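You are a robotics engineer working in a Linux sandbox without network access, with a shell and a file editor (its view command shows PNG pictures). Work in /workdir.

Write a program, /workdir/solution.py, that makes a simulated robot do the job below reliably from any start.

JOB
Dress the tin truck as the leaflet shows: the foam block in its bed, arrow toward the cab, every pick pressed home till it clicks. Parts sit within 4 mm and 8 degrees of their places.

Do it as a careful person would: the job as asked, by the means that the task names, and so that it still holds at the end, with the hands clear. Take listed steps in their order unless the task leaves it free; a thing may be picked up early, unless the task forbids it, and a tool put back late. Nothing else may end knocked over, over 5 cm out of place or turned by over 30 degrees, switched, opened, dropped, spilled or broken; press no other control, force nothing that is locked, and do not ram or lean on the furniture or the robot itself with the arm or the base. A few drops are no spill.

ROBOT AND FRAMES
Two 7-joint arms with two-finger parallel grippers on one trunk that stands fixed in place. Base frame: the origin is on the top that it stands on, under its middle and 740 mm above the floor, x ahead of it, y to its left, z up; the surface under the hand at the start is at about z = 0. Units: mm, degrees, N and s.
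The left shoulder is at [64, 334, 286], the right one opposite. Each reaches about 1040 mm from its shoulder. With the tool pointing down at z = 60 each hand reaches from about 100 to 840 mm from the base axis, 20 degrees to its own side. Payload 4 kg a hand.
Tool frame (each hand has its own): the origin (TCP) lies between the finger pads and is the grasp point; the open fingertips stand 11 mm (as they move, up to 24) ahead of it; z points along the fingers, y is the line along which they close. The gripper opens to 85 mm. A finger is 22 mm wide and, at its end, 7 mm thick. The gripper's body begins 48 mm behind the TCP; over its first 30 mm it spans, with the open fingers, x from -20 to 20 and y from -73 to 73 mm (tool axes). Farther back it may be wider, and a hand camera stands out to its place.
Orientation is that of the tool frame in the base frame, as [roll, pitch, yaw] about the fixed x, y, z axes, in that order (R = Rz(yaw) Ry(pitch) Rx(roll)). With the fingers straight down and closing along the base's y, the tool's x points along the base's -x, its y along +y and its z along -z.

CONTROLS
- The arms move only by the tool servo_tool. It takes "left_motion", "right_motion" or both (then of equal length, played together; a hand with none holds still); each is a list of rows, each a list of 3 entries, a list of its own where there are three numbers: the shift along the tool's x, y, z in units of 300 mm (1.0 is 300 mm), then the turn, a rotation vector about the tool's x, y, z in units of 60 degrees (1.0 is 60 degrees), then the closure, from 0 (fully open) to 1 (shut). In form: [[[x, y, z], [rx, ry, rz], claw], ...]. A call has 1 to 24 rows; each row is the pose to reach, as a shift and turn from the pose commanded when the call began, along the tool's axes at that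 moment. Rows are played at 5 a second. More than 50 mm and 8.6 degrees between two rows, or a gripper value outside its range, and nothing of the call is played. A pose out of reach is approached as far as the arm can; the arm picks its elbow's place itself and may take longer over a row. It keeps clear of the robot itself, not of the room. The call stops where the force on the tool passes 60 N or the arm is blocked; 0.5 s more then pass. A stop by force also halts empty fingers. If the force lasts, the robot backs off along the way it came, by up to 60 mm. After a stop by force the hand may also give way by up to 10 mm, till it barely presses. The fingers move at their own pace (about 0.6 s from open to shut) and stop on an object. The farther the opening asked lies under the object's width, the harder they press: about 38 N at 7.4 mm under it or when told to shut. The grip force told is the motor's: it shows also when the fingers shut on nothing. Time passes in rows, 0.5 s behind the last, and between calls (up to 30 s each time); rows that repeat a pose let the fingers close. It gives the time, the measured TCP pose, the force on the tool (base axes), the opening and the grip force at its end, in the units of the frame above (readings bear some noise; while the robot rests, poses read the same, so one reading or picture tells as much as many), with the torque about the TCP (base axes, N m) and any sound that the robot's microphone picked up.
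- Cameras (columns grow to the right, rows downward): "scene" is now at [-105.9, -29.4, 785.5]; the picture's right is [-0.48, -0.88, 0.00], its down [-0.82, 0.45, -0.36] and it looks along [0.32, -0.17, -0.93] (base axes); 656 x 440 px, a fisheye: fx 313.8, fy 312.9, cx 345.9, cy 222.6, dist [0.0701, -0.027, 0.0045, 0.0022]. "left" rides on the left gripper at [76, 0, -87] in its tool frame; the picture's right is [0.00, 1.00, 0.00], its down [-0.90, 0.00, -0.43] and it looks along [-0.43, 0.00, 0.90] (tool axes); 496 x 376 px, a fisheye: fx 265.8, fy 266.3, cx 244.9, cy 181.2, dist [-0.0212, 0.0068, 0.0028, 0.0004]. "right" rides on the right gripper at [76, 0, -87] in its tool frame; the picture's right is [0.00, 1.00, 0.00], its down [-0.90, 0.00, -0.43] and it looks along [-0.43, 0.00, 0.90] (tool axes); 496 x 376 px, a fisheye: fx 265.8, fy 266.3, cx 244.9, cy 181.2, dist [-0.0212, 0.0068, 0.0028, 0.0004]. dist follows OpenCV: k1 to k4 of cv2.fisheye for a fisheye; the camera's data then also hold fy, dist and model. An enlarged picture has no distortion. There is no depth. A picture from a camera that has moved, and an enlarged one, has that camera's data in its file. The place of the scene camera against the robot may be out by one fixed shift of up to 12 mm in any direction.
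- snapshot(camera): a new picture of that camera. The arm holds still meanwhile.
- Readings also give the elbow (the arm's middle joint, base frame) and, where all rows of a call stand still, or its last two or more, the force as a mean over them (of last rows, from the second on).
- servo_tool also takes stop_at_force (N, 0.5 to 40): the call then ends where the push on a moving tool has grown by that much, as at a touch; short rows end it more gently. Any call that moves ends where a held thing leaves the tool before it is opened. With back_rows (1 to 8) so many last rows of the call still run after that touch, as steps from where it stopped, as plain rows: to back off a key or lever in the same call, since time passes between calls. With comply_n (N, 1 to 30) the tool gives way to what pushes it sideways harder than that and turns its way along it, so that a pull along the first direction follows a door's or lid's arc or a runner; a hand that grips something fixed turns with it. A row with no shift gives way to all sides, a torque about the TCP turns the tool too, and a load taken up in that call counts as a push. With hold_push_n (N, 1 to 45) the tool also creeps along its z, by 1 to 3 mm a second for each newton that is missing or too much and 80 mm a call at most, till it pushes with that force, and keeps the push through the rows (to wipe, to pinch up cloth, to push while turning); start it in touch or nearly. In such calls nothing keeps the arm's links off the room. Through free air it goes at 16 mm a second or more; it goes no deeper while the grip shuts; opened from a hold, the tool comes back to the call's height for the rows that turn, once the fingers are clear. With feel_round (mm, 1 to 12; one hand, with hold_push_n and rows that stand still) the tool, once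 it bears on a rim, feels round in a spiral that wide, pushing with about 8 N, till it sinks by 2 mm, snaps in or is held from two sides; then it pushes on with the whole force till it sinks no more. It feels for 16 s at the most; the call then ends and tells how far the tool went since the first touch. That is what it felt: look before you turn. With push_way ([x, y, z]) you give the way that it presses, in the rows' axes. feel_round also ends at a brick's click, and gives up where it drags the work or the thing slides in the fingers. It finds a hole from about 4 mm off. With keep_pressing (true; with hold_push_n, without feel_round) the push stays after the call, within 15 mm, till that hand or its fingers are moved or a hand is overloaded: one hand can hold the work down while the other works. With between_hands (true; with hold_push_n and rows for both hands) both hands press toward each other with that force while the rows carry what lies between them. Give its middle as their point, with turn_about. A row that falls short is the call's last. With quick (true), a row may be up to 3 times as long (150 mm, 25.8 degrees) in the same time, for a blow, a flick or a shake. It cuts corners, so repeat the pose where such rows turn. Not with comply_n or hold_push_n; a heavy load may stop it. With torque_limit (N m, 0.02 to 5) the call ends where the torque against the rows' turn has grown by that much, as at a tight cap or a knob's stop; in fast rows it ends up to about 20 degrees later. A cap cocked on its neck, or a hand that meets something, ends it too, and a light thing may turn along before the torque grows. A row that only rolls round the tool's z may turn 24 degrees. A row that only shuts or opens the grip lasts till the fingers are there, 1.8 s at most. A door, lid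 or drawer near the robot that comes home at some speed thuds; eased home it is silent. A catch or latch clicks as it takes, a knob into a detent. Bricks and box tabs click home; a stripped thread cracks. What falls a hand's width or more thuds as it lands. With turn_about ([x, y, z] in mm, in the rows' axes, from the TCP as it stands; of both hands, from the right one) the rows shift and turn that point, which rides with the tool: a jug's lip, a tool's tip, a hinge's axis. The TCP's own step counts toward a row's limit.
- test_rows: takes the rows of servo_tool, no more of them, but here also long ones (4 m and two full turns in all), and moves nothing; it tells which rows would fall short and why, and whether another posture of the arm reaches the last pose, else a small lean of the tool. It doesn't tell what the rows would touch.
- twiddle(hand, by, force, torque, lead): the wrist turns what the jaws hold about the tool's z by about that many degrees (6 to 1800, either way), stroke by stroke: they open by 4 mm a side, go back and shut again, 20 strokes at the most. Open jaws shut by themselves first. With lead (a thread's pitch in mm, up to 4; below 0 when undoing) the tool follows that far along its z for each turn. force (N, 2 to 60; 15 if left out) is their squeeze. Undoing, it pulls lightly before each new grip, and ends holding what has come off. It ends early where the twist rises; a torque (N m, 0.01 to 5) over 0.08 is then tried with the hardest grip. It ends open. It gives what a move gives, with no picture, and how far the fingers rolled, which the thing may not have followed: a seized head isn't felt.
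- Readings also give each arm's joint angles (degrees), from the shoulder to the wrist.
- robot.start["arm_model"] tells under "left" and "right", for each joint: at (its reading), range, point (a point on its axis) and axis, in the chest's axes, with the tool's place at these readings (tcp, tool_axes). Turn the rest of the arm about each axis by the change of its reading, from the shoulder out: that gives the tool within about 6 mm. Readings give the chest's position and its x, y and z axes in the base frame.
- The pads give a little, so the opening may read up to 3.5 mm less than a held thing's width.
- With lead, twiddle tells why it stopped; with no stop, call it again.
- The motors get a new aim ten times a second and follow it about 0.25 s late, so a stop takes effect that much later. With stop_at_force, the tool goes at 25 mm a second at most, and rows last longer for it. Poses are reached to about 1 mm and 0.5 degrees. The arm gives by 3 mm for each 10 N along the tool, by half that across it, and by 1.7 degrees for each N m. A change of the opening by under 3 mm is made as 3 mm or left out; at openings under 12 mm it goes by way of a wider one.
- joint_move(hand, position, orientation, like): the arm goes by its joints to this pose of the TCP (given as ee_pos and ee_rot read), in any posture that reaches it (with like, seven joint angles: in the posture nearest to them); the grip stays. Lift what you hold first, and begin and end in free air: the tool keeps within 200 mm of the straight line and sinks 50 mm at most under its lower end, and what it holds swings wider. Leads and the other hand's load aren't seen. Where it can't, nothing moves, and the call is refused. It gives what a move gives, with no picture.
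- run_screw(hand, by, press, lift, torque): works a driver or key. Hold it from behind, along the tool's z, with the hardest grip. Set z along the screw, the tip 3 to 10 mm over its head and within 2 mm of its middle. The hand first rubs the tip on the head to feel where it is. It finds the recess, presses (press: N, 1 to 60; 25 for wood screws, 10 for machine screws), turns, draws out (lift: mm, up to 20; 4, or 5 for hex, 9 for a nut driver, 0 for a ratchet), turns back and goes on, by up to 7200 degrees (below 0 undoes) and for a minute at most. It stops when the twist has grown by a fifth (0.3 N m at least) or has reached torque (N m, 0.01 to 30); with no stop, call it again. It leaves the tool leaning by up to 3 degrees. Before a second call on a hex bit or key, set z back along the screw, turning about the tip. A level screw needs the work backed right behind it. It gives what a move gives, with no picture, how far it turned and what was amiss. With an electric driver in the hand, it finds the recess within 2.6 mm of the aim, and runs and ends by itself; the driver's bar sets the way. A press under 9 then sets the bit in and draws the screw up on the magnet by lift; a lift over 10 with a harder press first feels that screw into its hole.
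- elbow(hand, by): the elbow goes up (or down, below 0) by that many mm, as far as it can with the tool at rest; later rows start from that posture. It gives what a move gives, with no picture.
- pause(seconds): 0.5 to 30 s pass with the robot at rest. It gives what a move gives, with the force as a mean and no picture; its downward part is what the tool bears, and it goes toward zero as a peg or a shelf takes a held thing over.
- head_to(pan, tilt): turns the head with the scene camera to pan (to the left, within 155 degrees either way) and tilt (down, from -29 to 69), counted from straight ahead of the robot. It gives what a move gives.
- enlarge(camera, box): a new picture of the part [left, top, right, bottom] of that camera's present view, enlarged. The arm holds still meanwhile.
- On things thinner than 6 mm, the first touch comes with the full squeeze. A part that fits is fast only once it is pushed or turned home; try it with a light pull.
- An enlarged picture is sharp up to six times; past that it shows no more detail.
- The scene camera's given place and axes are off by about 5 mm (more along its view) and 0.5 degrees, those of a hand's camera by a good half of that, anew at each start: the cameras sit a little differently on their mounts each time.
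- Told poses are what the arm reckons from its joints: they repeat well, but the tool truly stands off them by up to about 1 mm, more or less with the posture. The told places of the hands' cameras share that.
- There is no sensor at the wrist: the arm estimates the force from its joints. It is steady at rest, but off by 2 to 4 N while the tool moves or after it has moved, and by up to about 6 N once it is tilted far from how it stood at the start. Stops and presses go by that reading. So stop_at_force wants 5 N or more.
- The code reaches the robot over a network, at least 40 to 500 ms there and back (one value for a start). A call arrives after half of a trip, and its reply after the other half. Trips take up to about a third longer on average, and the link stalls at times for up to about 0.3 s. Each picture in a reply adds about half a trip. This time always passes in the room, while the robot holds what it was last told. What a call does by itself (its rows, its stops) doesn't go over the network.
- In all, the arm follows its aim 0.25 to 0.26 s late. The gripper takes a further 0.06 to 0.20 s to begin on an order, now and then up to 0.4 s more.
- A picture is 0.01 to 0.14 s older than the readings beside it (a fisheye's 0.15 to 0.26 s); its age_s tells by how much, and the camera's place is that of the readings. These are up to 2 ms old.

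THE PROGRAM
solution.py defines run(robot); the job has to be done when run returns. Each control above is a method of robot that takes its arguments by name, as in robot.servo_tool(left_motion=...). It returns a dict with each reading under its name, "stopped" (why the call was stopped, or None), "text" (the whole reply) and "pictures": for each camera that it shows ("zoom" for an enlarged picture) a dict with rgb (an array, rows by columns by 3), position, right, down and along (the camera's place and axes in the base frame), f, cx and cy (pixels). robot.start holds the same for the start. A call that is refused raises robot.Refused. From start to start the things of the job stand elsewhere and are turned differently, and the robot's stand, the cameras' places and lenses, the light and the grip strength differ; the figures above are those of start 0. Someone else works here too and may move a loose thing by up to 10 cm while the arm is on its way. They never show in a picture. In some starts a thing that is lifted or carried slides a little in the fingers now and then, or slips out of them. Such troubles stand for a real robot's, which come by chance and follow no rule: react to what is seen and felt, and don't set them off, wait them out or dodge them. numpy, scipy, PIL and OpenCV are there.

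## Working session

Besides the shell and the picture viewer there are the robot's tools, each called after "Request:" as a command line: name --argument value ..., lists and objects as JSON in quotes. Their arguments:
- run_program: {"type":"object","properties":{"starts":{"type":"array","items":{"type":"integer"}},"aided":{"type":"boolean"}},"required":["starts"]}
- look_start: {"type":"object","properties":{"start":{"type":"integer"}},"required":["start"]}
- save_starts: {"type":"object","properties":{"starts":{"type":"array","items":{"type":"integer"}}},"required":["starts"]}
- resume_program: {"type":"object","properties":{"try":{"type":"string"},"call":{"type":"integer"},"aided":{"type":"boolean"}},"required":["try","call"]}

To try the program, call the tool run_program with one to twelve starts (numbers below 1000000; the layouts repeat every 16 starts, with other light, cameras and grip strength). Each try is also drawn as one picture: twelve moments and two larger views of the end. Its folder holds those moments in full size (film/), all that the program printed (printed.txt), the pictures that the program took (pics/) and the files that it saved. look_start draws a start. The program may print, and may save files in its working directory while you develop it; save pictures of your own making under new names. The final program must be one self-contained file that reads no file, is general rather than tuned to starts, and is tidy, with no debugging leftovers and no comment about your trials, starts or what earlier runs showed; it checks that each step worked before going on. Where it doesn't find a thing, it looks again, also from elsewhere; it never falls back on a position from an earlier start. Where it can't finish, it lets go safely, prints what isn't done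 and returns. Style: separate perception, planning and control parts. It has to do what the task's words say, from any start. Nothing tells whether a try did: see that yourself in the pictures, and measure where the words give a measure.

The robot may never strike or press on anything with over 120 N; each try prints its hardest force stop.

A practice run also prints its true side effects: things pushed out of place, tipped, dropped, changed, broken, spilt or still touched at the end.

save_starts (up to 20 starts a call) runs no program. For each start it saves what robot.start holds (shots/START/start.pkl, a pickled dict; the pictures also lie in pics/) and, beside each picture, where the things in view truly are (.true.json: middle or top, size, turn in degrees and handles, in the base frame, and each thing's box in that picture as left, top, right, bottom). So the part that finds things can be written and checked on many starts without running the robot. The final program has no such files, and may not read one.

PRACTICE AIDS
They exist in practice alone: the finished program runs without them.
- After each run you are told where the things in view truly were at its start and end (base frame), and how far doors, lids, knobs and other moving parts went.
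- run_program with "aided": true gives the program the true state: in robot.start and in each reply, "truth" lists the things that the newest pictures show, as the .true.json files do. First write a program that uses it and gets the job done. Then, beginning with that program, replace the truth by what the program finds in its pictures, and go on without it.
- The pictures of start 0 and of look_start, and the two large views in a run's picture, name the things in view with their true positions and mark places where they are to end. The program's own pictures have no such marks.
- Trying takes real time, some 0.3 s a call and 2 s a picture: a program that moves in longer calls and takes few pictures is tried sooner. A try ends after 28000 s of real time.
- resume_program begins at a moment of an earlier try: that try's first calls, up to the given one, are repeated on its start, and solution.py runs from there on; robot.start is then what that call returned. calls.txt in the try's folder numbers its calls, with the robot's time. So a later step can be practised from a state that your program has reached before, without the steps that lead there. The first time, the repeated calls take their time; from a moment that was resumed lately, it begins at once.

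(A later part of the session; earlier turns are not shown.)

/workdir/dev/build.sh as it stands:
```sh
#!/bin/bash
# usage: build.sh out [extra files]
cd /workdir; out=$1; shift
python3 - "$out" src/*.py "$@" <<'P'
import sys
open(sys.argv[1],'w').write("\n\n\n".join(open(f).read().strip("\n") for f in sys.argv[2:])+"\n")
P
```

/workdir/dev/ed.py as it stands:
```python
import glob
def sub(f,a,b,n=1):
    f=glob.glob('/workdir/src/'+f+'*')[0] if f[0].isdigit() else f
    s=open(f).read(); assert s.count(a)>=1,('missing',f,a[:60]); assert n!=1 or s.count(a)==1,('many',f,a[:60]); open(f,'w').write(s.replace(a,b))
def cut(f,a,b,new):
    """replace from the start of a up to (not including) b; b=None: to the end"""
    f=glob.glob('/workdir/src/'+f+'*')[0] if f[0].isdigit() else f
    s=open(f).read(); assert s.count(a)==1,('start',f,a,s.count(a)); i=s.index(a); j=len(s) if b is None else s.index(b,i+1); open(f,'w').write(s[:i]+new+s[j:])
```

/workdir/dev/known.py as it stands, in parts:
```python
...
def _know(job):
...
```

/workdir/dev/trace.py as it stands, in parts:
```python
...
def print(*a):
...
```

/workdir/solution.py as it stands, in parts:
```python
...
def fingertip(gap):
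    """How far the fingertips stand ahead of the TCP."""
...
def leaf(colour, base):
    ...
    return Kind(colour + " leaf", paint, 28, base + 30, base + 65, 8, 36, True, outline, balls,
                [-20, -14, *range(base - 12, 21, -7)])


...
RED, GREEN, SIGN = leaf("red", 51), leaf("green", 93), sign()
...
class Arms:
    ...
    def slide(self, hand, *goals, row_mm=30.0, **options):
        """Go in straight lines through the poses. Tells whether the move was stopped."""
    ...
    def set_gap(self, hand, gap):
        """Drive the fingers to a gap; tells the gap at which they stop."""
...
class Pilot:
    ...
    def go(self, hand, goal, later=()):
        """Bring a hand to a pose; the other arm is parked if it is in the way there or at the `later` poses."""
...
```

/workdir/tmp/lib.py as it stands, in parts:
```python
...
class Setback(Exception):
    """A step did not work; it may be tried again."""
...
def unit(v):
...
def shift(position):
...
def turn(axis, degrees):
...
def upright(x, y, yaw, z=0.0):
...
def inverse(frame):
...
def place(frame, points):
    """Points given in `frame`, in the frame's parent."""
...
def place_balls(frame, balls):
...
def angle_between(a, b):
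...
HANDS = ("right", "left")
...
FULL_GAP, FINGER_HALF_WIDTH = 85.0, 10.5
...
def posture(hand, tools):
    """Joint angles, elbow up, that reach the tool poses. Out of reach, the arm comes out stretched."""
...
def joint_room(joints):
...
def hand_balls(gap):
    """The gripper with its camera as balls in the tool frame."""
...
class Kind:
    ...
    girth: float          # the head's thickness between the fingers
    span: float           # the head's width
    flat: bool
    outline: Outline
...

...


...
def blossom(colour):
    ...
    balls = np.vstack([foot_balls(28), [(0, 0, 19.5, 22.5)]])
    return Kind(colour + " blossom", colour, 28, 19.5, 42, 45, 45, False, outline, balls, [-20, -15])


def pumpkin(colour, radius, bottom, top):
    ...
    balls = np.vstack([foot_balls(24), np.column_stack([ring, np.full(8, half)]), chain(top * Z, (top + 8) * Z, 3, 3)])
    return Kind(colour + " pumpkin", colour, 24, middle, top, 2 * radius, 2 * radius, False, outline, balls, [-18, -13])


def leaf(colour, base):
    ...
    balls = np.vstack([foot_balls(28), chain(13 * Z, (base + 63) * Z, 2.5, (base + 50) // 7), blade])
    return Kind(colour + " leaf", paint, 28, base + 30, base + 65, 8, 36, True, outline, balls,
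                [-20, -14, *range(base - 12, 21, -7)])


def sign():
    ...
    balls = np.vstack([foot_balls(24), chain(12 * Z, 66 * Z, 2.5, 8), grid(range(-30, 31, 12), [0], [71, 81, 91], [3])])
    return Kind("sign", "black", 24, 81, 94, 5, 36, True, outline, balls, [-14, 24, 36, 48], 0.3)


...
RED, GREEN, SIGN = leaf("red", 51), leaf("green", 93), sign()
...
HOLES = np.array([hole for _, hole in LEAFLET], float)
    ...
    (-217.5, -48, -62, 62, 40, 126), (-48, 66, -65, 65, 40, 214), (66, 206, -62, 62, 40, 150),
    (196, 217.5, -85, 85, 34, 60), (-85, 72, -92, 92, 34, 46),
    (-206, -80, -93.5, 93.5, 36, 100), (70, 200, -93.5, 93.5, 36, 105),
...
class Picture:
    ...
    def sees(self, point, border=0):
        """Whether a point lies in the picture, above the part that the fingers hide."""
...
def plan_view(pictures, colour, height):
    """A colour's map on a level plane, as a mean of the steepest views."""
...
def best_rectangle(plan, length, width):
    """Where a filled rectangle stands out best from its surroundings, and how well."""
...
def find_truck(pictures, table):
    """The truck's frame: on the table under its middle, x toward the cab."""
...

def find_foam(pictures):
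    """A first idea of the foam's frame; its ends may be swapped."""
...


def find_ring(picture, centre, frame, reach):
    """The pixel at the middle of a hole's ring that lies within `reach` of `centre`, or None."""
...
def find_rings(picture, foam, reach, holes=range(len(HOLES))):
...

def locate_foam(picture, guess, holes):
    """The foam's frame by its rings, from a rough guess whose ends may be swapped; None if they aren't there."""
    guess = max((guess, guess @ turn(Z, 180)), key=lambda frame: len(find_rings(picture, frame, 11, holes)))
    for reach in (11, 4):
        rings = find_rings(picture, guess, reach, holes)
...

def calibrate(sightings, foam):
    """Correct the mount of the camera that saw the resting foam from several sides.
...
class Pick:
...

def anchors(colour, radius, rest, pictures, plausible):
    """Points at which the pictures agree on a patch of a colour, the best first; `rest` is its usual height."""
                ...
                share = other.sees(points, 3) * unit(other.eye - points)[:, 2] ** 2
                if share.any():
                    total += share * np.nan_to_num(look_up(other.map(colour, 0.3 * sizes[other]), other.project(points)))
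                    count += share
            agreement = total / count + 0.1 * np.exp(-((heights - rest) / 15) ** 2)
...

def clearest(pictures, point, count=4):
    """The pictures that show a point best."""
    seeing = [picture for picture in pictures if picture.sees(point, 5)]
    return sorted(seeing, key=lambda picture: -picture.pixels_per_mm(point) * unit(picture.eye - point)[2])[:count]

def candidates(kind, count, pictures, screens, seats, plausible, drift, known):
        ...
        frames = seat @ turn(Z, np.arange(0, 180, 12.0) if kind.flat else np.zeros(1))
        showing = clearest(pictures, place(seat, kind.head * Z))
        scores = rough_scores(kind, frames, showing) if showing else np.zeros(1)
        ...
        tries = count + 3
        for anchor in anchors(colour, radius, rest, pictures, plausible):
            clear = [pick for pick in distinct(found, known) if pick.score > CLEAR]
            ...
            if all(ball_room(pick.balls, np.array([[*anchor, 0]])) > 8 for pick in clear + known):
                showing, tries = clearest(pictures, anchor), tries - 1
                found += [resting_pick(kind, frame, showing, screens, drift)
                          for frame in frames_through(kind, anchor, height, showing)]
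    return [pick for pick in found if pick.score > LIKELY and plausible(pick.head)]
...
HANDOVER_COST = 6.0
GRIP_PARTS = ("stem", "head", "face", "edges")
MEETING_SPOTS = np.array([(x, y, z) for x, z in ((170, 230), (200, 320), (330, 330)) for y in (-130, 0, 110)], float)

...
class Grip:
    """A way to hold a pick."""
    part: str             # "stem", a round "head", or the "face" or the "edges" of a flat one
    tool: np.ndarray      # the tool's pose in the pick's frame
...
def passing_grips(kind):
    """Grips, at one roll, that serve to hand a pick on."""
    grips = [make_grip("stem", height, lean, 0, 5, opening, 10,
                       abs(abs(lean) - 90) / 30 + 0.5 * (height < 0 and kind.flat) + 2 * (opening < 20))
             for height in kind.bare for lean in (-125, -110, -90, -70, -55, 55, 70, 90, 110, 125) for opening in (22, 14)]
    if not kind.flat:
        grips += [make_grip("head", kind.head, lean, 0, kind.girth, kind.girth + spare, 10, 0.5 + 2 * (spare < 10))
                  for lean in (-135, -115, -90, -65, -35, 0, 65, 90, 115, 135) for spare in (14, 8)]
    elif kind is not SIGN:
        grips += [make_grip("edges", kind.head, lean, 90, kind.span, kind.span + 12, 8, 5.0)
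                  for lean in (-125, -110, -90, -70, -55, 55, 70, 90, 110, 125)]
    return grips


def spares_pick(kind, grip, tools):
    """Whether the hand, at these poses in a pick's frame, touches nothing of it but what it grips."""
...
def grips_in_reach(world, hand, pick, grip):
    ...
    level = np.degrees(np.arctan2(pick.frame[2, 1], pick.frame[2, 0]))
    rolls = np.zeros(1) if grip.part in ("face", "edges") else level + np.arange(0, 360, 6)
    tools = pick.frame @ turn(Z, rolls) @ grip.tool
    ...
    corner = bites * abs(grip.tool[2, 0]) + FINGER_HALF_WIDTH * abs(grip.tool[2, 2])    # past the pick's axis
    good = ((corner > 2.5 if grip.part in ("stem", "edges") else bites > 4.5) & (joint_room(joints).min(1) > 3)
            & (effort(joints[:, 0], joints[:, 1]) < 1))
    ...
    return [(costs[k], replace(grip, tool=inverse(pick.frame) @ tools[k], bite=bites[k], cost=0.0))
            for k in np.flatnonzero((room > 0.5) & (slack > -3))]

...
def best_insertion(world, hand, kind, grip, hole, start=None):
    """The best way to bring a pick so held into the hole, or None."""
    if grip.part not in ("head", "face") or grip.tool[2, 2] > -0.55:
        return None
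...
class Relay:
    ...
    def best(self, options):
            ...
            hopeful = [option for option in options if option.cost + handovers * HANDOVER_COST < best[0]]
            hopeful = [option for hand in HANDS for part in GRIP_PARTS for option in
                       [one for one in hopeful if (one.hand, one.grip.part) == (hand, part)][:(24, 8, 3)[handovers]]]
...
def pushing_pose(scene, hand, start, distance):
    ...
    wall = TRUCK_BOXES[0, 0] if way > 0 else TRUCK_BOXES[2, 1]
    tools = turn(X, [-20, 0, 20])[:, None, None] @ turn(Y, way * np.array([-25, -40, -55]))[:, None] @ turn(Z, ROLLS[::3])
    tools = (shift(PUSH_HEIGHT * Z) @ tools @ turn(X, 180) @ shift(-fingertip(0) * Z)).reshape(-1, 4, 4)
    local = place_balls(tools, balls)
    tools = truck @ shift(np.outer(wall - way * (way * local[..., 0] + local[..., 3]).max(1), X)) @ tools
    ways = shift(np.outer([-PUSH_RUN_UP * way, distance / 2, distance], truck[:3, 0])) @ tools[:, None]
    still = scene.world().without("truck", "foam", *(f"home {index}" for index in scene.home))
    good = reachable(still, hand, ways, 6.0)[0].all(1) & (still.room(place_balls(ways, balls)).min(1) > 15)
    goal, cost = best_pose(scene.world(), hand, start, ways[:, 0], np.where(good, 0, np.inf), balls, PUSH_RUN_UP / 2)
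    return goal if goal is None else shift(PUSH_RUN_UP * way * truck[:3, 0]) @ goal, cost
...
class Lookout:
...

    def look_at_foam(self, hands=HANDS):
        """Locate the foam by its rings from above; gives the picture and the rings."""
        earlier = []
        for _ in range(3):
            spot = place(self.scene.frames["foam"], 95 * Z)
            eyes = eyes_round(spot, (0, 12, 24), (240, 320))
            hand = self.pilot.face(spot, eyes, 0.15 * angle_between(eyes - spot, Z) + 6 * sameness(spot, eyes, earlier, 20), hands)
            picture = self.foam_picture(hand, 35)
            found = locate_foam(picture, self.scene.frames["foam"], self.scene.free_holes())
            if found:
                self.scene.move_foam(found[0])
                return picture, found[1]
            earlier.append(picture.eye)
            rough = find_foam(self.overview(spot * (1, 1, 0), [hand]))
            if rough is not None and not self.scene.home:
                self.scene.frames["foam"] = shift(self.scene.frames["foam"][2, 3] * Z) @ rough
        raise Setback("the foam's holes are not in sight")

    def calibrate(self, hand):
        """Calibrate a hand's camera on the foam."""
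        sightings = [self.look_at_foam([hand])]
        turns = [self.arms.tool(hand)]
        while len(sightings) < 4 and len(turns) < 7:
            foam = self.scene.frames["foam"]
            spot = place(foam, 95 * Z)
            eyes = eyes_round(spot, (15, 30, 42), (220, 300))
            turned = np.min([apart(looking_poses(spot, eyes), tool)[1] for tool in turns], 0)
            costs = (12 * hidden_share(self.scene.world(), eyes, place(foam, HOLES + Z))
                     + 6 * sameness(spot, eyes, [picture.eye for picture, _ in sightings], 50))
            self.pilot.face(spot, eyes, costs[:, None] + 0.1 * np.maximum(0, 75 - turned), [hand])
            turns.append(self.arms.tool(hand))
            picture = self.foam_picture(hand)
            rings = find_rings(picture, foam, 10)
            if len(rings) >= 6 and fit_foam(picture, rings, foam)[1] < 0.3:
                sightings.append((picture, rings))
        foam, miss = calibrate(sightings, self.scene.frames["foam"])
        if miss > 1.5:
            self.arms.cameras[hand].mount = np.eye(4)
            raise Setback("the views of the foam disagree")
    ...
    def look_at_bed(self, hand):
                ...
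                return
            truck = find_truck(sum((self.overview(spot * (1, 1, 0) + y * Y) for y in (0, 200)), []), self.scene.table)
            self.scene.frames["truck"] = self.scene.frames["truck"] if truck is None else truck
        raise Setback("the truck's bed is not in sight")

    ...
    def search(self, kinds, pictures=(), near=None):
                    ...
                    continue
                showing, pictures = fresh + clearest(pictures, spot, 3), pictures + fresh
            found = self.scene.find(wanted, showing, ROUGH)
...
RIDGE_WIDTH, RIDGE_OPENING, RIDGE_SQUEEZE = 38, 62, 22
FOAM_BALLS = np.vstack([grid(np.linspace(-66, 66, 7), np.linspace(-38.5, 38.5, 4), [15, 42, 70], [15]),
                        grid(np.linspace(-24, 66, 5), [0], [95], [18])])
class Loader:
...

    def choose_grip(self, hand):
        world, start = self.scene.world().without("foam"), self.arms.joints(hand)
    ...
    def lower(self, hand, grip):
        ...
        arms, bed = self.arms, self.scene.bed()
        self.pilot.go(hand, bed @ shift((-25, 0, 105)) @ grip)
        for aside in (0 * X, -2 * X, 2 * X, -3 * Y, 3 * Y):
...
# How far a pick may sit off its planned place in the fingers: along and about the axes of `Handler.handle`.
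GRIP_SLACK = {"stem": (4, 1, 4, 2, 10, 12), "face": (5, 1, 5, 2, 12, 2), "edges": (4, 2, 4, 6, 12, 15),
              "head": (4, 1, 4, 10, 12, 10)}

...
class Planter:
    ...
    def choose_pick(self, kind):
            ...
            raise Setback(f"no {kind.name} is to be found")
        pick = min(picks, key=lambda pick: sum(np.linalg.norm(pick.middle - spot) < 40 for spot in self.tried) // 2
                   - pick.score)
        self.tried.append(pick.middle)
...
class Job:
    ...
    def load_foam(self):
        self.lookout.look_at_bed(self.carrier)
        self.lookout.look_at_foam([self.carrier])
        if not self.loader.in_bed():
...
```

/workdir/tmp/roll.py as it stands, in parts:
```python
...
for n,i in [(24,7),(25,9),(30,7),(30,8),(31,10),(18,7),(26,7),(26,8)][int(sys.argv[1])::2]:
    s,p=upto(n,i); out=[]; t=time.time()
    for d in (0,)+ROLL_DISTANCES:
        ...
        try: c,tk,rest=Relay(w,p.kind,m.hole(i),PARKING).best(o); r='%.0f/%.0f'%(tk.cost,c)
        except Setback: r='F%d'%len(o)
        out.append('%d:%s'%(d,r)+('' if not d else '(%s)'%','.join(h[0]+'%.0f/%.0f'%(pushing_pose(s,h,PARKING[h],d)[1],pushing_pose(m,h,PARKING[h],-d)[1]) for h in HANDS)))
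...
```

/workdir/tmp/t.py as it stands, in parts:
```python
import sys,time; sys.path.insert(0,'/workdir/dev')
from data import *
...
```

View /workdir/tmp/a.png

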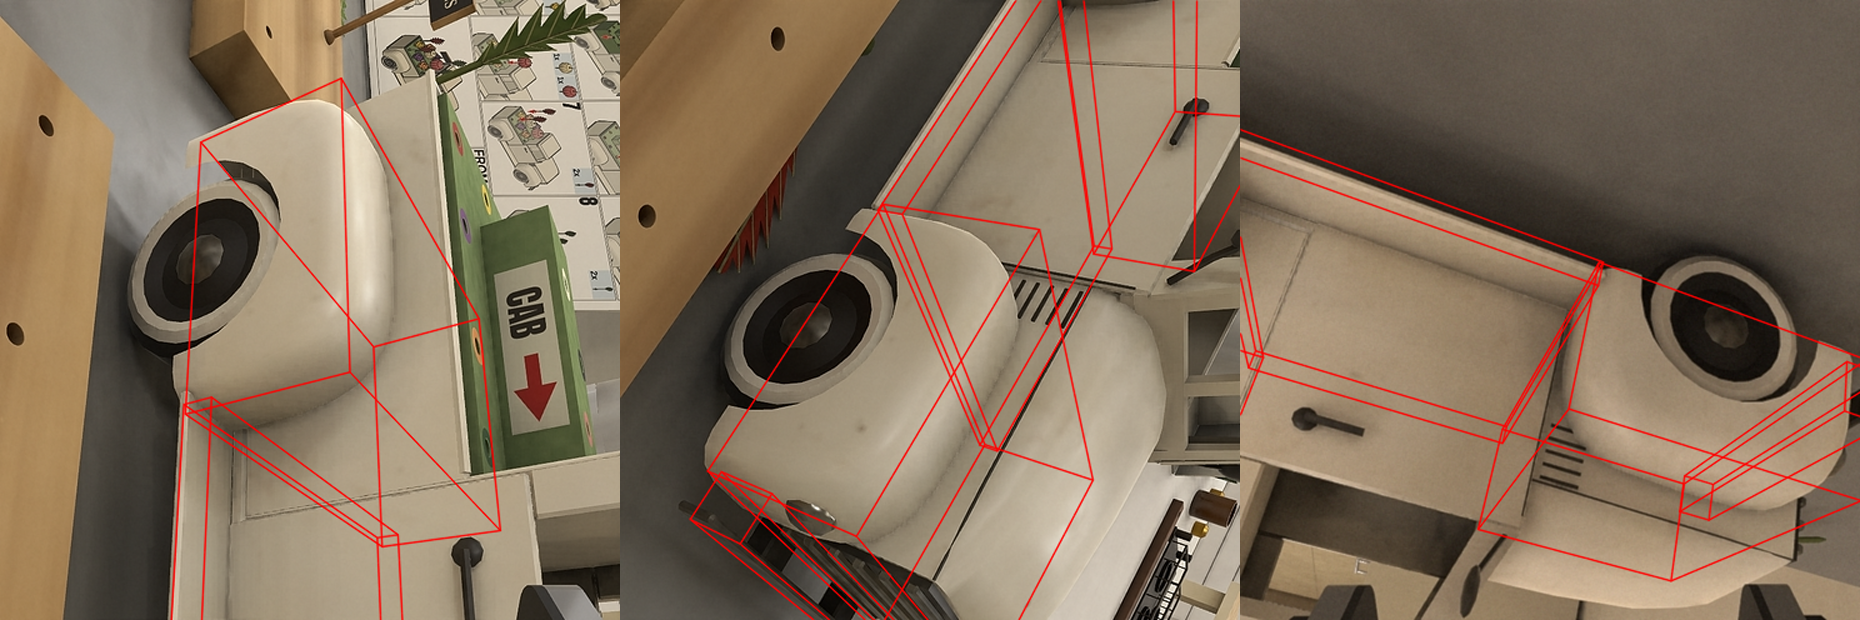

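```bash
cd /workdir && cat > tmp/e.py <<'E'
import sys; sys.path.insert(0,'/workdir/dev')
from ed import *
# no edge grips
cut('54','    elif kind is not SIGN:\n        grips += [make_grip("edges"','    return grips\n\n\ndef spares','')
sub('54','"stem", a round "head", or the "face" or the "edges" of a flat one','"stem", a round "head", or the "face" of a flat one')
sub('54','GRIP_PARTS = ("stem", "head", "face", "edges")\n','')
sub('54','for part in GRIP_PARTS for','for part in ("stem", "head", "face") for')
sub('54','grip.part in ("face", "edges")','grip.part == "face"')
sub('54','grip.part in ("stem", "edges")','grip.part == "stem"')
sub('54','grip.part not in ("head", "face")','grip.part == "stem"')
sub('74',''' "edges": (4, 2, 4, 6, 12, 15),
              "head"''',' "head"')
sub('30',"    span: float           # the head's width\n","")
sub('30',"42, 45, 45, False","42, 45, False"); sub('30',"2 * radius, 2 * radius,","2 * radius,"); sub('30',"8, 36, True","8, True"); sub('30',"5, 36, True","5, True")
sub('30',"(-85, 72, -92, 92, 34, 46),","(-85, 72, -92, 92, 34, 46), (55, 70, -92, 92, 150, 180),")
# pushing
cut('56','    local = place_balls(tools, balls)','    ways = shift','''    local = place_balls(tools, balls)
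    ahead = way * local[..., 0] + local[..., 3]
    tips = ahead[:, local[0, :, 3] < 1].max(1)
    tools = (truck @ shift(np.outer(wall - way * tips, X)) @ tools)[ahead.max(1) < tips + 1]
''')
sub('56','balls, PUSH_RUN_UP / 2)','balls, PUSH_RUN_UP - 6)')
sub('56','turn(X, [-20, 0, 20])[:, None, None] @ turn(Y, way * np.array([-25, -40, -55]))','turn(X, [-30, -15, 0, 15, 30])[:, None, None] @ turn(Y, way * np.array([-25, -40, -55]))')
# search
sub('44','''                found += [resting_pick(kind, frame, showing, screens, drift)
                          for frame in frames_through(kind, anchor, height, showing)]''','''                found += [resting_pick(kind, frame, showing, screens, drift)
                          for frame in (frames_through(kind, anchor, height, showing) if showing else ())]''')
sub('44','showing, tries = clearest(pictures, anchor), tries - 1','showing, tries = clearest(pictures, anchor, screens), tries - 1')
sub('44','showing = clearest(pictures, place(seat, kind.head * Z))','showing = clearest(pictures, place(seat, kind.head * Z), screens)')
cut('44','def clearest','    return sorted(seeing','''def shows(picture, points, screens, border=5):
    """Whether points lie in a picture and none of the screens stands well in front of them."""
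    offsets = points - picture.eye
    return picture.sees(points, border) & (screens.depth(picture.eye, unit(offsets)) > np.linalg.norm(offsets, axis=-1) - 45)


def clearest(pictures, point, screens, count=4):
    """The pictures that show a point best."""
    seeing = [picture for picture in pictures if shows(picture, point[None], screens)[0]]
''')
sub('44','def anchors(colour, radius, rest, pictures, plausible):','def anchors(colour, radius, rest, pictures, screens, plausible):')
sub('44','in anchors(colour, radius, rest, pictures, plausible)','in anchors(colour, radius, rest, pictures, screens, plausible)')
sub('44','''                if share.any():
''','''                if share.any():
                    share *= shows(other, points, screens, 3)
''')
sub('70','clearest(pictures, spot, 3)','clearest(pictures, spot, self.scene.fixtures(), 3)')
# foam
cut('42','def locate_foam','    for reach in (11, 4)','''def locate_foam(picture, guesses, holes):
    """The foam's frame by its rings, from the best of some rough guesses; None if they aren't there."""
    guess = max(guesses, key=lambda frame: len(find_rings(picture, frame, 11, holes)))
''')
cut('70','    def look_at_foam','    def calibrate','''    def look_at_foam(self, hands=HANDS):
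        """Locate the foam by its rings from above; gives the picture and the rings."""
        scene, earlier = self.scene, []
        for _ in range(4):
            foam = scene.frames["foam"]
            spot = place(foam, 95 * Z)
            eyes = eyes_round(spot, (0, 12, 24), (240, 320))
            costs = (0.15 * angle_between(eyes - spot, Z) + 6 * sameness(spot, eyes, earlier, 20)
                     + 8 * hidden_share(scene.world(), eyes, place(foam, HOLES[scene.free_holes()] + Z)))
            picture = self.foam_picture(self.pilot.face(spot, eyes, costs, hands), 35)
            guesses = upright(np.array([0, -16, 16]), 0, 0) if scene.loaded else turn(Z, [0, 180])
            found = locate_foam(picture, foam @ guesses, scene.free_holes())
            if found:
                scene.move_foam(found[0])
                return picture, found[1]
            earlier.append(picture.eye)
            self.find_foam_anew(hands)
        raise Setback("the foam's holes are not in sight")

    def find_foam_anew(self, hands):
        """Look from high above for a foam block, or a loaded truck, that is not where it was."""
        scene = self.scene
        if scene.loaded:
            self.find_truck_anew()
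            scene.frames["foam"] = scene.bed()
            return
        foam = scene.frames["foam"]
        rough = find_foam(self.overview(foam[:3, 3] * (1, 1, 0), hands), foam[2, 3])
        if rough is not None:
            scene.frames["foam"] = rough

    def find_truck_anew(self):
        spots = place(self.scene.frames["truck"], np.outer([-150, 0, 150], X))
        truck = find_truck(sum((self.overview(spot) for spot in spots), []), self.scene.table)
        if truck is not None:
            self.scene.frames["truck"] = truck

''')
cut('70','            truck = find_truck(sum((self.overview(spot * (1','        raise Setback("the truck\'s bed','            self.find_truck_anew()\n')
cut('42','def find_foam','def find_ring(','''def find_foam(pictures, floor=0.0):
    """A first idea of the frame of the foam on a floor; its ends may be swapped."""
    plan = plan_view(pictures, "foam+stem", floor + 70)
    match, frame = best_rectangle(plan, 162, 107)
    return shift(floor * Z) @ frame if match > 0.45 else None


''')
sub('72','''    def choose_grip''','''    def in_the_way(self):
        """The loose picks that the foam would touch on its way down into the bed."""
        way = place_balls(self.scene.bed() @ shift([OVER_BED, 100 * Z, 50 * Z]), FOAM_BALLS).reshape(-1, 4)
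        return [pick for pick in self.scene.loose if pick.head[2] > 80 and ball_room(pick.balls, way) < 8]

    def choose_grip''')
sub('72','bed @ shift((-25, 0, 105)) @ grip','bed @ shift(OVER_BED) @ grip')
sub('72','FOAM_BALLS = ','OVER_BED = np.array([-25.0, 0, 105])\nFOAM_BALLS = ')
sub('80','''        self.lookout.look_at_bed(self.carrier)
''','''        for pick in self.loader.in_the_way():
            self.planter.lay_aside(pick)
        self.lookout.look_at_bed(self.carrier)
''')
sub('76','''for spot in self.tried) // 2
                   - pick.score)''','''for spot in self.tried)
                   - pick.score)''')
E
python3 tmp/e.py; export OMP_NUM_THREADS=1 OPENBLAS_NUM_THREADS=1; cd tmp; sed -i 's/try: c,tk,rest=Relay(w,p.kind,m.hole(i),PARKING).best(o); r=.*/try: tk,rest=Relay(w,p.kind,m.hole(i),PARKING).best(o); r="%.0f"%tk.cost/; s/except Setback: r=/except AttributeError: r=/; s/for n,i in \[.*\]\[int/for n,i in [(24,7),(25,9),(30,8),(18,7)][int/; s/s,p=upto(n,i); out/s,p=upto(n,i); s.loose=[q for q in s.loose if q is p or q.kind is not p.kind]; out/' roll.py; python3 roll.py 0 > p1.txt 2>&1 & sleep 2; NOBUILD=1 python3 roll.py 1 > p2.txt 2>&1; wait; cat p1.txt p2.txt; cat t.py | cut -c1-250
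```

```text
24 7 [[-215.0, 106.0, 9.0], [-274.0, 15.0, 5.0]] 0:8 -25:F0(r2/1,l1/inf) 25:5(r1/2,linf/2) -50:x 50:2(r1/2,linf/2) -80:x 80:1(r1/3,linf/2) -110:x 110:1(r1/4,linf/inf) -140:x 140:1(r1/inf,linf/inf) 9
30 8 [[-212.0, 93.0, 9.0], [-180.0, -11.0, 5.0]] 0:F0 -25:x 25:12(r1/2,linf/1) -50:x 50:4(r1/3,linf/1) -80:x 80:1(r1/3,linf/1) -110:x 110:1(r1/3,linf/inf) -140:x 140:1(r1/inf,linf/inf) 9
25 9 [[55.0, 39.0, 8.0], [-69.0, 125.0, 5.0]] 0:F0 -25:F0(r2/1,l1/inf) 25:F0(r1/2,linf/1) -50:F0(r2/1,l1/inf) 50:F0(r1/3,linf/1) -80:x 80:F0(r1/3,linf/1) -110:x 110:x -140:x 140:x 19
18 7 [[-275.0, 55.0, 9.0], [-262.0, -53.0, 5.0]] 0:13 -25:F0(r2/1,l1/inf) 25:11(r1/2,linf/1) -50:F0(r2/1,l1/inf) 50:6(r1/2,linf/1) -80:x 80:5(r1/3,linf/1) -110:x 110:5(r1/inf,linf/inf) -140:x 140:5(r1/inf,linf/inf) 10
import sys,time; sys.path.insert(0,'/workdir/dev')
from data import *
import os
def statics(n,P):
    f=f'/workdir/tmp/st{n}.pkl'
    if os.path.exists(f): return pickle.load(open(f,'rb'))
def worldof(S): return World({'truck':(S['truck'],TRUCK_BOXES),'easel':(S['easel'],EASEL_BOXES),'foam':(S['foam'],FOAM_BOXES),'long rack':(S['long'],LONG_RACK),'square rack':(S['square'],SQUARE_RACK)},dict(mast=HEAD_MAST))
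def report(got,T):
    line=[]
    for p in got:
        kind=p.kind; tt=tr(T,kind.name); L={CREAM:77,PINK:82}.get(kind,kind.top+kind.foot); mid=place(p.frame,(L/2-kind.foot)*Z)
        t=min(tt,key=lambda t:np.linalg.norm(t['centre']-mid)) if tt else None
        e=np.linalg.norm(t['centre']-mid) if t else -1; dt=angle_between(p.frame[:3,2],Z)-t['tilt'] if t else 0
        if e>12 or abs(dt)>10 or not t or p.score<.6: line.append('%s %.2f'%(kind.name[:3],p.score)+(' [e%.0f dt%.0f t%d s%.1f]'%(e,dt,t['tilt'] if t else -1,p.spread)))
    for k in SEARCH_ORDER:
        if sum(p.kind is k for p in got)<sum(q is k for q,_ in LEAFLET): line.append('MISS '+k.name)
    return ', '.join(line)
if __name__=='__main__':
  for n in (map(int,sys.argv[1:]) if sys.argv[1:] else range(16,32)):
    P,T=load(n,'all'); S=statics(n,P); t0=time.time(); W=worldof(S)
    def plausible(*xs):
        b=np.array([[*x,0.] for x in xs])
        return over_table(S['table'],b[:,0],b[:,1],-45).all() and W.without('long rack','square rack').room(b[:1],table=False)>-3
    seats=[S[r.split()[0]]@shift(h) for r,(b,H) in RACKS.items() for h in H]
    got=find_picks([k for k,_ in LEAFLET],P,W,seats,plausible,2.5)
    pickle.dump([(SEARCH_ORDER.index(p.kind),p.frame,p.score) for p in got],open(f'/workdir/tmp/pk{n}.pkl','wb'))
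    print(n,report(got,T),round(time.time()-t0),flush=True)
```

```bash
cd /workdir && cat > tmp/dbg.py <<'E'
from pl import *
s,p=upto(25,9); s.loose=[q for q in s.loose if q is p or q.kind is not p.kind]
for d in (-25,-50):
    m=s.rolled(d); w=m.lacking(p).world(); solid=w.split()[0]; T=m.frames['truck']
    ways=departures(w,p); print([(round(c,1),x[8].round()) for c,x in ways])
    for hand in HANDS:
        opts=[o for g in passing_grips(p.kind) for o in grips_in_reach(w,hand,p,g)]
        opts.sort(key=lambda o:o[0]); print(hand,len(opts))
        for c,g in opts[:5]:
            tool=p.frame@g.tool; ok,j=reachable(w,hand,backed(tool,[0,STAND_OFF]),3.,8.)
            print('  ',g.part,lean(g),round(c,1),ok,j[0].round(),link_room(w,hand,j).round(),[(solid.room(place_balls(shift(x[2::2])@tool,hand_balls(g.width)),12,table=False).min().round(1),reachable(w,hand,(shift(x[2::2])@tool)[[3,-1]],3.,8.)[0].all()) for _,x in ways])
    kind=p.kind
    for grip in [make_grip("stem", h, l, 0, 5, 14, 10, 5.0) for h in (81,) for l in (-70,-90,70,90)]:
        level = np.degrees(np.arctan2(p.frame[2, 1], p.frame[2, 0]))
        tools = p.frame @ turn(Z, level + np.arange(0, 360, 6)) @ grip.tool
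        tools = tools[tools[:, 2, 2] < -0.15]
        back = np.maximum(0, 0.6 - w.headroom(place_balls(tools, hand_balls(grip.width)))) / -tools[:, 2, 2]
        tools=tools @ shift(-np.outer(back, Z)); b=(grip.bite-back)* abs(grip.tool[2, 0]) + FINGER_HALF_WIDTH * abs(grip.tool[2, 2])
        balls = place_balls(backed(tools, [0, 10, 22, 36, STAND_OFF]), hand_balls(grip.opening))
        g=solid.gaps(balls,12,table=False); room=g.min((1,2)); jr=[joint_room(posture(h,backed(tools,[0,STAND_OFF]))).min(1) for h in HANDS]
        k=np.argmax(room-99*(b<2.5)); a,c=np.unravel_index(g[k].argmin(),g[k].shape)
        print(lean(grip),'corner %.1f room %.1f jr %.0f %.0f'%(b[k],room[k],jr[0][k],jr[1][k]),tools[k,:3,2].round(1),place(inverse(T),balls[k,a,c,:3]).round(),spares_pick(kind,grip,(inverse(p.frame)@tools[k])[None]))
E
export OMP_NUM_THREADS=1 OPENBLAS_NUM_THREADS=1; cd tmp; python3 dbg.py | sed 's/np.float[0-9]*//g;s/np.//g;s/array//g'; (python3 t.py 16 17 18 19 20 21 22 23 > p1.txt 2>&1 & python3 t.py 24 25 26 27 28 29 30 31 > p2.txt 2>&1; wait; cat p1.txt p2.txt)
```

```text
[((2.4), ([-79., -14.,   2.])), ((3.2), ([-44.,  -8.,   2.])), ((3.6), ([-118.,  -21.,    2.])), ((3.6), ([-69., -98.,   2.]))]
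right 0
left 0
-70 corner 3.1 room -0.1 jr -29 46 [ 0.4  0.2 -0.9] [-19.  97.  30.] [ True]
-90 corner 3.1 room -5.8 jr -3 17 [ 0.2 -0.1 -1. ] [-27.  68. 104.] [ True]
70 corner 3.1 room -0.1 jr -29 12 [ 0.4  0.2 -0.9] [-19.  97.  30.] [ True]
90 corner 3.1 room -17.3 jr -3 17 [ 0.2 -0.1 -1. ] [ 72.  81. 148.] [ True]
[((2.4), ([-79., -14.,   2.])), ((3.6), ([-118.,  -21.,    2.])), ((3.6), ([-69., -98.,   2.])), ((4.2), ([-46., -66.,   2.]))]
right 0
left 0
-70 corner 3.1 room -0.1 jr -29 46 [ 0.4  0.2 -0.9] [ 6. 97. 30.] [ True]
-90 corner 3.1 room -12.3 jr -3 17 [ 0.2 -0.1 -1. ] [ 63.  94. 148.] [ True]
70 corner 3.1 room -3.2 jr -29 12 [ 0.4  0.2 -0.9] [ 58. 109. 148.] [ True]
90 corner 3.1 room -16.5 jr -3 17 [ 0.2 -0.1 -1. ] [ 70.  75. 186.] [ True]
16 gre 0.59 [e17 dt3 t91 s8.5], pin 0.59 [e4 dt-4 t84 s5.2], red 0.57 [e14 dt-1 t92 s4.9], cre 0.56 [e6 dt10 t96 s6.3], ora 0.43 [e9 dt-18 t90 s5.2], MISS sign 44
17 cre 0.55 [e1 dt4 t96 s4.1], MISS sign 47
18 cre 0.58 [e11 dt5 t96 s5.6], red 0.55 [e17 dt0 t92 s4.2], ora 0.39 [e41 dt-20 t90 s17.3], MISS sign 46
19 red 0.56 [e7 dt-2 t92 s4.7], ora 0.55 [e7 dt15 t12 s14.3], pur 0.50 [e35 dt28 t90 s15.0], gre 0.39 [e4 dt2 t91 s3.7], MISS sign 47
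20 MISS sign 47
21 cre 0.58 [e3 dt2 t96 s4.7], pur 0.52 [e38 dt-30 t90 s15.9], yel 0.46 [e33 dt-18 t90 s13.7], MISS sign 47
22 red 0.61 [e13 dt-5 t92 s5.8], cre 0.51 [e6 dt3 t96 s4.5], pur 0.50 [e16 dt-35 t90 s13.8], MISS sign 44
23 ora 0.59 [e4 dt0 t0 s2.6], pur 0.50 [e36 dt-11 t136 s15.4], MISS sign 48
24 red 0.69 [e12 dt-1 t92 s4.0], yel 0.65 [e12 dt0 t90 s4.9], gre 0.64 [e13 dt0 t91 s3.2], cre 0.53 [e21 dt95 t0 s4.9], MISS sign 47
25 yel 0.66 [e4 dt13 t90 s7.0], gre 0.60 [e5 dt-0 t91 s9.2], red 0.53 [e4 dt2 t92 s4.4], MISS sign 42
26 pur 0.72 [e5 dt-20 t90 s5.3], pur 0.59 [e2 dt7 t90 s5.9], ora 0.51 [e13 dt27 t90 s6.2], red 0.51 [e1 dt-1 t43 s4.0], MISS sign 45
27 yel 0.63 [e9 dt17 t3 s19.4], ora 0.60 [e7 dt10 t90 s4.2], pin 0.60 [e3 dt-13 t57 s9.1], MISS sign 43
28 cre 0.57 [e10 dt2 t137 s4.5], MISS sign 52
29 pin 0.57 [e5 dt-17 t84 s5.5], ora 0.56 [e3 dt5 t90 s4.2], MISS red leaf, MISS sign 57
30 yel 0.74 [e12 dt2 t90 s7.2], pur 0.63 [e39 dt-19 t90 s14.5], cre 0.54 [e18 dt17 t96 s6.2], MISS red leaf, MISS green leaf, MISS sign 46
31 ora 0.59 [e14 dt3 t90 s6.0], cre 0.46 [e4 dt-11 t96 s4.4], red 0.45 [e5 dt2 t0 s2.4], MISS sign 53
```

```bash
cd /workdir && cat > tmp/e.py <<'E'
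import sys; sys.path.insert(0,'/workdir/dev')
from ed import *
cut('54','    grips = [make_grip("stem"','    if not kind.flat:','''    grips = [make_grip("stem", height, lean, 0, 5, opening, 10,
                       abs(abs(lean) - 90) / 30 + 0.5 * (height < 0 and kind.flat) + toll)
             for height in kind.bare for lean in (-125, -110, -90, -70, -55, 55, 70, 90, 110, 125)
             for opening, toll in ((22, 0), (14, 2), (10, 5))]
''')
sub('54','(room > 0.5) & (slack > -3)','(room > -0.5) & (slack > -3)')
E
python3 tmp/e.py; export OMP_NUM_THREADS=1 OPENBLAS_NUM_THREADS=1; cd tmp;  python3 roll.py 0 > p1.txt 2>&1 & sleep 2; NOBUILD=1 python3 roll.py 1 > p2.txt 2>&1; wait; cat p1.txt p2.txt; cd ..; dev/build.sh solution.py dev/trace.py; python3 -c "import solution"; python3 -m pyflakes tmp/lib.py 2>&1 | head
```

```text
24 7 [[-215.0, 106.0, 9.0], [-274.0, 15.0, 5.0]] 0:8 -25:F0(r2/1,l1/inf) 25:5(r1/2,linf/2) -50:x 50:2(r1/2,linf/2) -80:x 80:1(r1/3,linf/2) -110:x 110:1(r1/4,linf/inf) -140:x 140:1(r1/inf,linf/inf) 11
30 8 [[-212.0, 93.0, 9.0], [-180.0, -11.0, 5.0]] 0:F0 -25:x 25:12(r1/2,linf/1) -50:x 50:4(r1/3,linf/1) -80:x 80:1(r1/3,linf/1) -110:x 110:1(r1/3,linf/inf) -140:x 140:1(r1/inf,linf/inf) 11
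25 9 [[55.0, 39.0, 8.0], [-69.0, 125.0, 5.0]] 0:F0 -25:F0(r2/1,l1/inf) 25:F0(r1/2,linf/1) -50:F0(r2/1,l1/inf) 50:F0(r1/3,linf/1) -80:x 80:F0(r1/3,linf/1) -110:x 110:x -140:x 140:x 26
18 7 [[-275.0, 55.0, 9.0], [-262.0, -53.0, 5.0]] 0:13 -25:F0(r2/1,l1/inf) 25:11(r1/2,linf/1) -50:F0(r2/1,l1/inf) 50:6(r1/2,linf/1) -80:x 80:5(r1/3,linf/1) -110:x 110:5(r1/inf,linf/inf) -140:x 140:5(r1/inf,linf/inf) 13
python3.13: No module named pyflakes
```

```bash
cd /workdir/tmp; export OMP_NUM_THREADS=1 OPENBLAS_NUM_THREADS=1;  python3 dbg.py | sed 's/np.float[0-9]*//g;s/np.//g;s/array//g' | head -13
```

```text
[((2.4), ([-79., -14.,   2.])), ((3.2), ([-44.,  -8.,   2.])), ((3.6), ([-118.,  -21.,    2.])), ((3.6), ([-69., -98.,   2.]))]
right 0
left 4
   stem -70 16.7 [False False] [84. 55.  0. 79. 27. 58. 22.] [ -6. -11.] [((-26.1), False_), ((-1.4), False_), ((-42.2), False_), ((-64.5), False_)]
   stem -70 17.4 [False False] [84. 55.  0. 79. 27. 58. 22.] [ -6. -11.] [((-26.1), False_), ((-1.4), False_), ((-42.2), False_), ((-64.5), False_)]
   stem 70 17.4 [False False] [  84.   55.    0.   79.   27.   58. -158.] [ -6. -11.] [((5.8), False_), ((10.4), False_), ((-3.4), False_), ((-60.5), False_)]
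   stem 70 18.1 [False False] [  84.   55.    0.   79.   27.   58. -158.] [ -6. -11.] [((5.8), False_), ((10.4), False_), ((-3.4), False_), ((-60.5), False_)]
-70 corner 3.1 room -0.1 jr -29 46 [ 0.4  0.2 -0.9] [-19.  97.  30.] [ True]
-90 corner 3.1 room -5.8 jr -3 17 [ 0.2 -0.1 -1. ] [-27.  68. 104.] [ True]
70 corner 3.1 room -0.1 jr -29 12 [ 0.4  0.2 -0.9] [-19.  97.  30.] [ True]
90 corner 3.1 room -17.3 jr -3 17 [ 0.2 -0.1 -1. ] [ 72.  81. 148.] [ True]
[((2.4), ([-79., -14.,   2.])), ((3.6), ([-118.,  -21.,    2.])), ((3.6), ([-69., -98.,   2.])), ((4.2), ([-46., -66.,   2.]))]
right 0
```

```bash
cd /workdir && cat > tmp/dbg.py <<'E'
from pl import *
s,p=upto(25,9); s.loose=[q for q in s.loose if q is p or q.kind is not p.kind]; kind=p.kind
for d in (0,-25,-50,50,80):
  m=s.rolled(d); w=m.lacking(p).world(); solid=w.split()[0]; T=m.frames['truck']; out=[]
  for skew in (0,-20,20,-35,35):
    best=(-99,)
    for h in (74,81,85):
      for l in (-70,-75,-80,-85,-90,-100,70,75,80,85,90,100):
        grip=make_grip("stem", h, l, 0, 5, 10 if not skew else round(14+22*np.tan(np.radians(abs(skew)))), 10, 5.0)
        level = np.degrees(np.arctan2(p.frame[2, 1], p.frame[2, 0])); c=place(p.frame,h*Z)
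        tools = shift(c)@turn(Z,skew)@shift(-c)@p.frame @ turn(Z, level + np.arange(0, 360, 3)) @ grip.tool
        tools = tools[tools[:, 2, 2] < -0.15]
        back = np.maximum(0, 0.6 - w.headroom(place_balls(tools, hand_balls(grip.width)))) / -tools[:, 2, 2]
        back += np.maximum(0, -1 - w.headroom(place_balls(tools, hand_balls(grip.opening))) + back * tools[:, 2, 2])
        tools=tools @ shift(-np.outer(back, Z)); b=(grip.bite-back)* abs(grip.tool[2, 0]) + FINGER_HALF_WIDTH * abs(grip.tool[2, 2])
        tools=tools[b>2.5]
        if not len(tools): continue
        room=solid.room(place_balls(backed(tools, [0, 10, 22, 36, STAND_OFF]), hand_balls(grip.opening)),12,table=False).min(1)
        for hand in HANDS:
            ok=reachable(w,hand,backed(tools,[0,STAND_OFF]),3.,8.)[0].all(1)
            if ok.any(): best=max(best,(round(float(room[ok].max()),1),hand,h,l))
    out.append((skew,best))
  print(d,out)
E
export OMP_NUM_THREADS=1 OPENBLAS_NUM_THREADS=1; cd tmp; python3 dbg.py
```

```text
0 [(0, (1.7, 'left', 85, -85)), (-20, (1.0, 'left', 85, 70)), (20, (-4.9, 'left', 85, -80)), (-35, (4.3, 'left', 85, -70)), (35, (-9.7, 'left', 85, -80))]
-25 [(0, (3.1, 'left', 85, -75)), (-20, (2.7, 'left', 85, 70)), (20, (-4.9, 'left', 85, -80)), (-35, (4.3, 'left', 85, -70)), (35, (-9.7, 'left', 85, -80))]
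-50 [(0, (3.1, 'left', 85, -75)), (-20, (2.7, 'left', 85, -70)), (20, (-4.9, 'left', 85, -80)), (-35, (4.3, 'left', 85, -70)), (35, (-9.7, 'left', 85, -80))]
50 [(0, (-11.3, 'left', 85, 75)), (-20, (-2.1, 'left', 85, 70)), (20, (-12.4, 'right', 74, 100)), (-35, (3.1, 'left', 85, -70)), (35, (-12.2, 'left', 81, -100))]
80 [(0, (-11.3, 'left', 85, 75)), (-20, (-5.1, 'left', 85, 70)), (20, (-24.8, 'left', 85, -80)), (-35, (-3.3, 'left', 85, 70)), (35, (-30.0, 'left', 85, -100))]
```

```bash
cd /workdir && cat > dev/x5.py <<'E'
def _script(job):
    _know(job); A,S,Pi,Lo,Ld,H=job.arms,job.scene,job.pilot,job.lookout,job.loader,job.planter.handler
    for kind in (GREEN,RED):
        best=[]
        for p in [p for p in S.loose if p.kind is kind]:
            w=S.lacking(p).world(); base=kind.top-65
            for hand in HANDS:
                for roll in (0,180):
                    yaw=np.degrees(np.arctan2(p.frame[1,2],p.frame[0,2]))+roll
                    T=[upright(*place(p.frame,h*Z)[:2],yaw,fingertip(10)+1.5)@turn(X,180) for h in base+np.array([-16,-12,-8,-4,0,6,20,35,55,66,72])]
                    if reachable(w,hand,np.array(T))[0].all(): best.append((w.room(place_balls(np.array(T),hand_balls(60)),60,False).min(),hand,T,p))
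        r,hand,T,p=max(best,key=lambda b:b[0]); A.set_gap(hand,56); S.loose.remove(p); Pi.go(hand,shift(50*Z)@T[0]); out=[]
        for t in T:
            A.slide(hand,t,row_mm=10,stop_at_force=10); out.append(A.set_gap(hand,0)); A.set_gap(hand,56)
        A.picture(hand); print(kind.name,r,out,[ (t['size'],t['centre']) for t in _G['truth'] if kind.name in t['name']]); A.slide(hand,shift(80*Z)@t)
E
dev/build.sh solution.py dev/trace.py dev/known.py dev/x5.py
```

```text
(no output)
```

Request:
run_program --starts '[27]' --aided true

```text
start 27: the program ran to its end; ended at 143 s after 75 calls; force stops 0; side effects: none; picture: runs/021_start27/film.png
truly, at the start (base frame, mm): bare tin truck middle [295.0, -93.0, 124.0], turned 90.0 degrees; floral foam block middle [488.0, -568.0, 56.0], turned -95.0 degrees; orange blossom pick middle [558.0, -71.0, 23.0], turned 149.0 degrees; orange blossom pick middle [446.0, 276.0, 23.0], turned -162.0 degrees; purple blossom pick middle [549.0, -317.0, 23.0], turned 64.0 degrees; purple blossom pick middle [558.0, -175.0, 23.0], turned 166.0 degrees; yellow blossom pick middle [494.0, -25.0, 41.0], turned 82.0 degrees; short red leaf pick middle [381.0, -585.0, 6.0], turned 173.0 degrees; short red leaf pick middle [387.0, 254.0, 6.0], turned 83.0 degrees; tall green leaf pick middle [413.0, -344.0, 6.0], turned -39.0 degrees; tall green leaf pick middle [237.0, -647.0, 6.0], turned 71.0 degrees; pink pumpkin pick middle [158.0, -399.0, 23.0], turned -15.0 degrees; cream pumpkin pick middle [529.0, 81.0, 26.0], turned -150.0 degrees; black sign pick middle [211.0, -456.0, 69.0], turned 92.0 degrees; bare truck rear wheels middle [295.0, -235.0, 40.0], turned to -0.0 degrees (shut 0.0, open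 360.0); bare truck front wheels middle [295.0, 40.0, 40.0], turned to -0.0 degrees (shut 0.0, open 360.0)
truly, at the end (base frame, mm): bare tin truck middle [295.0, -93.0, 124.0], turned 90.0 degrees; floral foam block middle [506.0, -567.0, 56.0], turned -94.0 degrees; orange blossom pick middle [558.0, -71.0, 23.0], turned 149.0 degrees; orange blossom pick middle [446.0, 276.0, 23.0], turned -162.0 degrees; purple blossom pick middle [549.0, -317.0, 23.0], turned 64.0 degrees; purple blossom pick middle [558.0, -175.0, 23.0], turned 166.0 degrees; yellow blossom pick middle [494.0, -25.0, 41.0], turned 82.0 degrees; short red leaf pick middle [384.0, -573.0, 6.0], turned 174.0 degrees; short red leaf pick middle [387.0, 254.0, 6.0], turned 83.0 degrees; tall green leaf pick middle [413.0, -344.0, 6.0], turned -39.0 degrees; tall green leaf pick middle [258.0, -656.0, 6.0], turned 71.0 degrees; pink pumpkin pick middle [158.0, -399.0, 23.0], turned -15.0 degrees; cream pumpkin pick middle [529.0, 81.0, 26.0], turned -150.0 degrees; black sign pick middle [211.0, -456.0, 69.0], turned 92.0 degrees; square pick rack middle [248.0, -454.0, 17.0], turned 92.0 degrees; bare truck rear wheels middle [295.0, -235.0, 40.0], turned to -0.0 degrees (shut 0.0, open 360.0)
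truly, parts that move: bare truck rear wheels turns from 0 (shut) to 360 (open) degrees: -0 at the start, -0 to -0 on the way, -0 at the end; bare truck front wheels turns from 0 (shut) to 360 (open) degrees: -0 at the start, -0 to -0 on the way, -0 at the end
71 green leaf 16.753628 [4.4, 4.4, 4.4, 4.4, 3.9, 3.9, 0.0, 0.0, 6.0, 0.0, 0.0] [([43.0, 14.0, 186.0], [413.0, -344.0, 6.0]), ([43.0, 14.0, 186.0], [258.0, -656.0, 6.0])]
141 red leaf -16.179108 [0.0, 4.4, 4.4, 4.4, 4.4, 4.7, 0.0, 0.0, 7.5, 0.0, 0.0] [([43.0, 14.0, 144.0], [384.0, -573.0, 6.0]), ([43.0, 14.0, 144.0], [387.0, 254.0, 6.0])]
home 0 t 143 cpu 1 mem 116 pics 2
```

```bash
cd /workdir && cat > tmp/e.py <<'E'
import sys; sys.path.insert(0,'/workdir/dev')
from ed import *
sub('54','for height in kind.bare for lean in (-125, -110, -90, -70, -55, 55, 70, 90, 110, 125)\n','for height in kind.bare for lean in np.outer([-1, 1], [55, 70, 80, 90, 100, 110, 125]).ravel()\n')
sub('30','range(base - 12, 21, -7)','range(base - 9, 21, -6)')
E
python3 tmp/e.py; export OMP_NUM_THREADS=1 OPENBLAS_NUM_THREADS=1; cd tmp;  python3 roll.py 0 > p1.txt 2>&1 & sleep 2; NOBUILD=1 python3 roll.py 1 > p2.txt 2>&1; wait; cat p1.txt p2.txt; cd ..; dev/build.sh solution.py dev/trace.py; python3 -c "import solution"
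```

```text
24 7 [[-215.0, 106.0, 9.0], [-274.0, 15.0, 5.0]] 0:8 -25:F0(r2/1,l1/inf) 25:5(r1/2,linf/2) -50:x 50:2(r1/2,linf/2) -80:x 80:1(r1/3,linf/2) -110:x 110:1(r1/4,linf/inf) -140:x 140:1(r1/inf,linf/inf) 17
30 8 [[-212.0, 93.0, 9.0], [-180.0, -11.0, 5.0]] 0:F0 -25:x 25:12(r1/2,linf/1) -50:x 50:4(r1/3,linf/1) -80:x 80:1(r1/3,linf/1) -110:x 110:1(r1/3,linf/inf) -140:x 140:1(r1/inf,linf/inf) 22
25 9 [[55.0, 39.0, 8.0], [-69.0, 125.0, 5.0]] 0:F0 -25:F0(r2/1,l1/inf) 25:F0(r1/2,linf/1) -50:F0(r2/1,l1/inf) 50:F0(r1/3,linf/1) -80:x 80:F0(r1/3,linf/1) -110:x 110:x -140:x 140:x 47
18 7 [[-275.0, 55.0, 9.0], [-262.0, -53.0, 5.0]] 0:13 -25:F0(r2/1,l1/inf) 25:10(r1/2,linf/1) -50:F0(r2/1,l1/inf) 50:6(r1/2,linf/1) -80:x 80:5(r1/3,linf/1) -110:x 110:5(r1/inf,linf/inf) -140:x 140:5(r1/inf,linf/inf) 20
```

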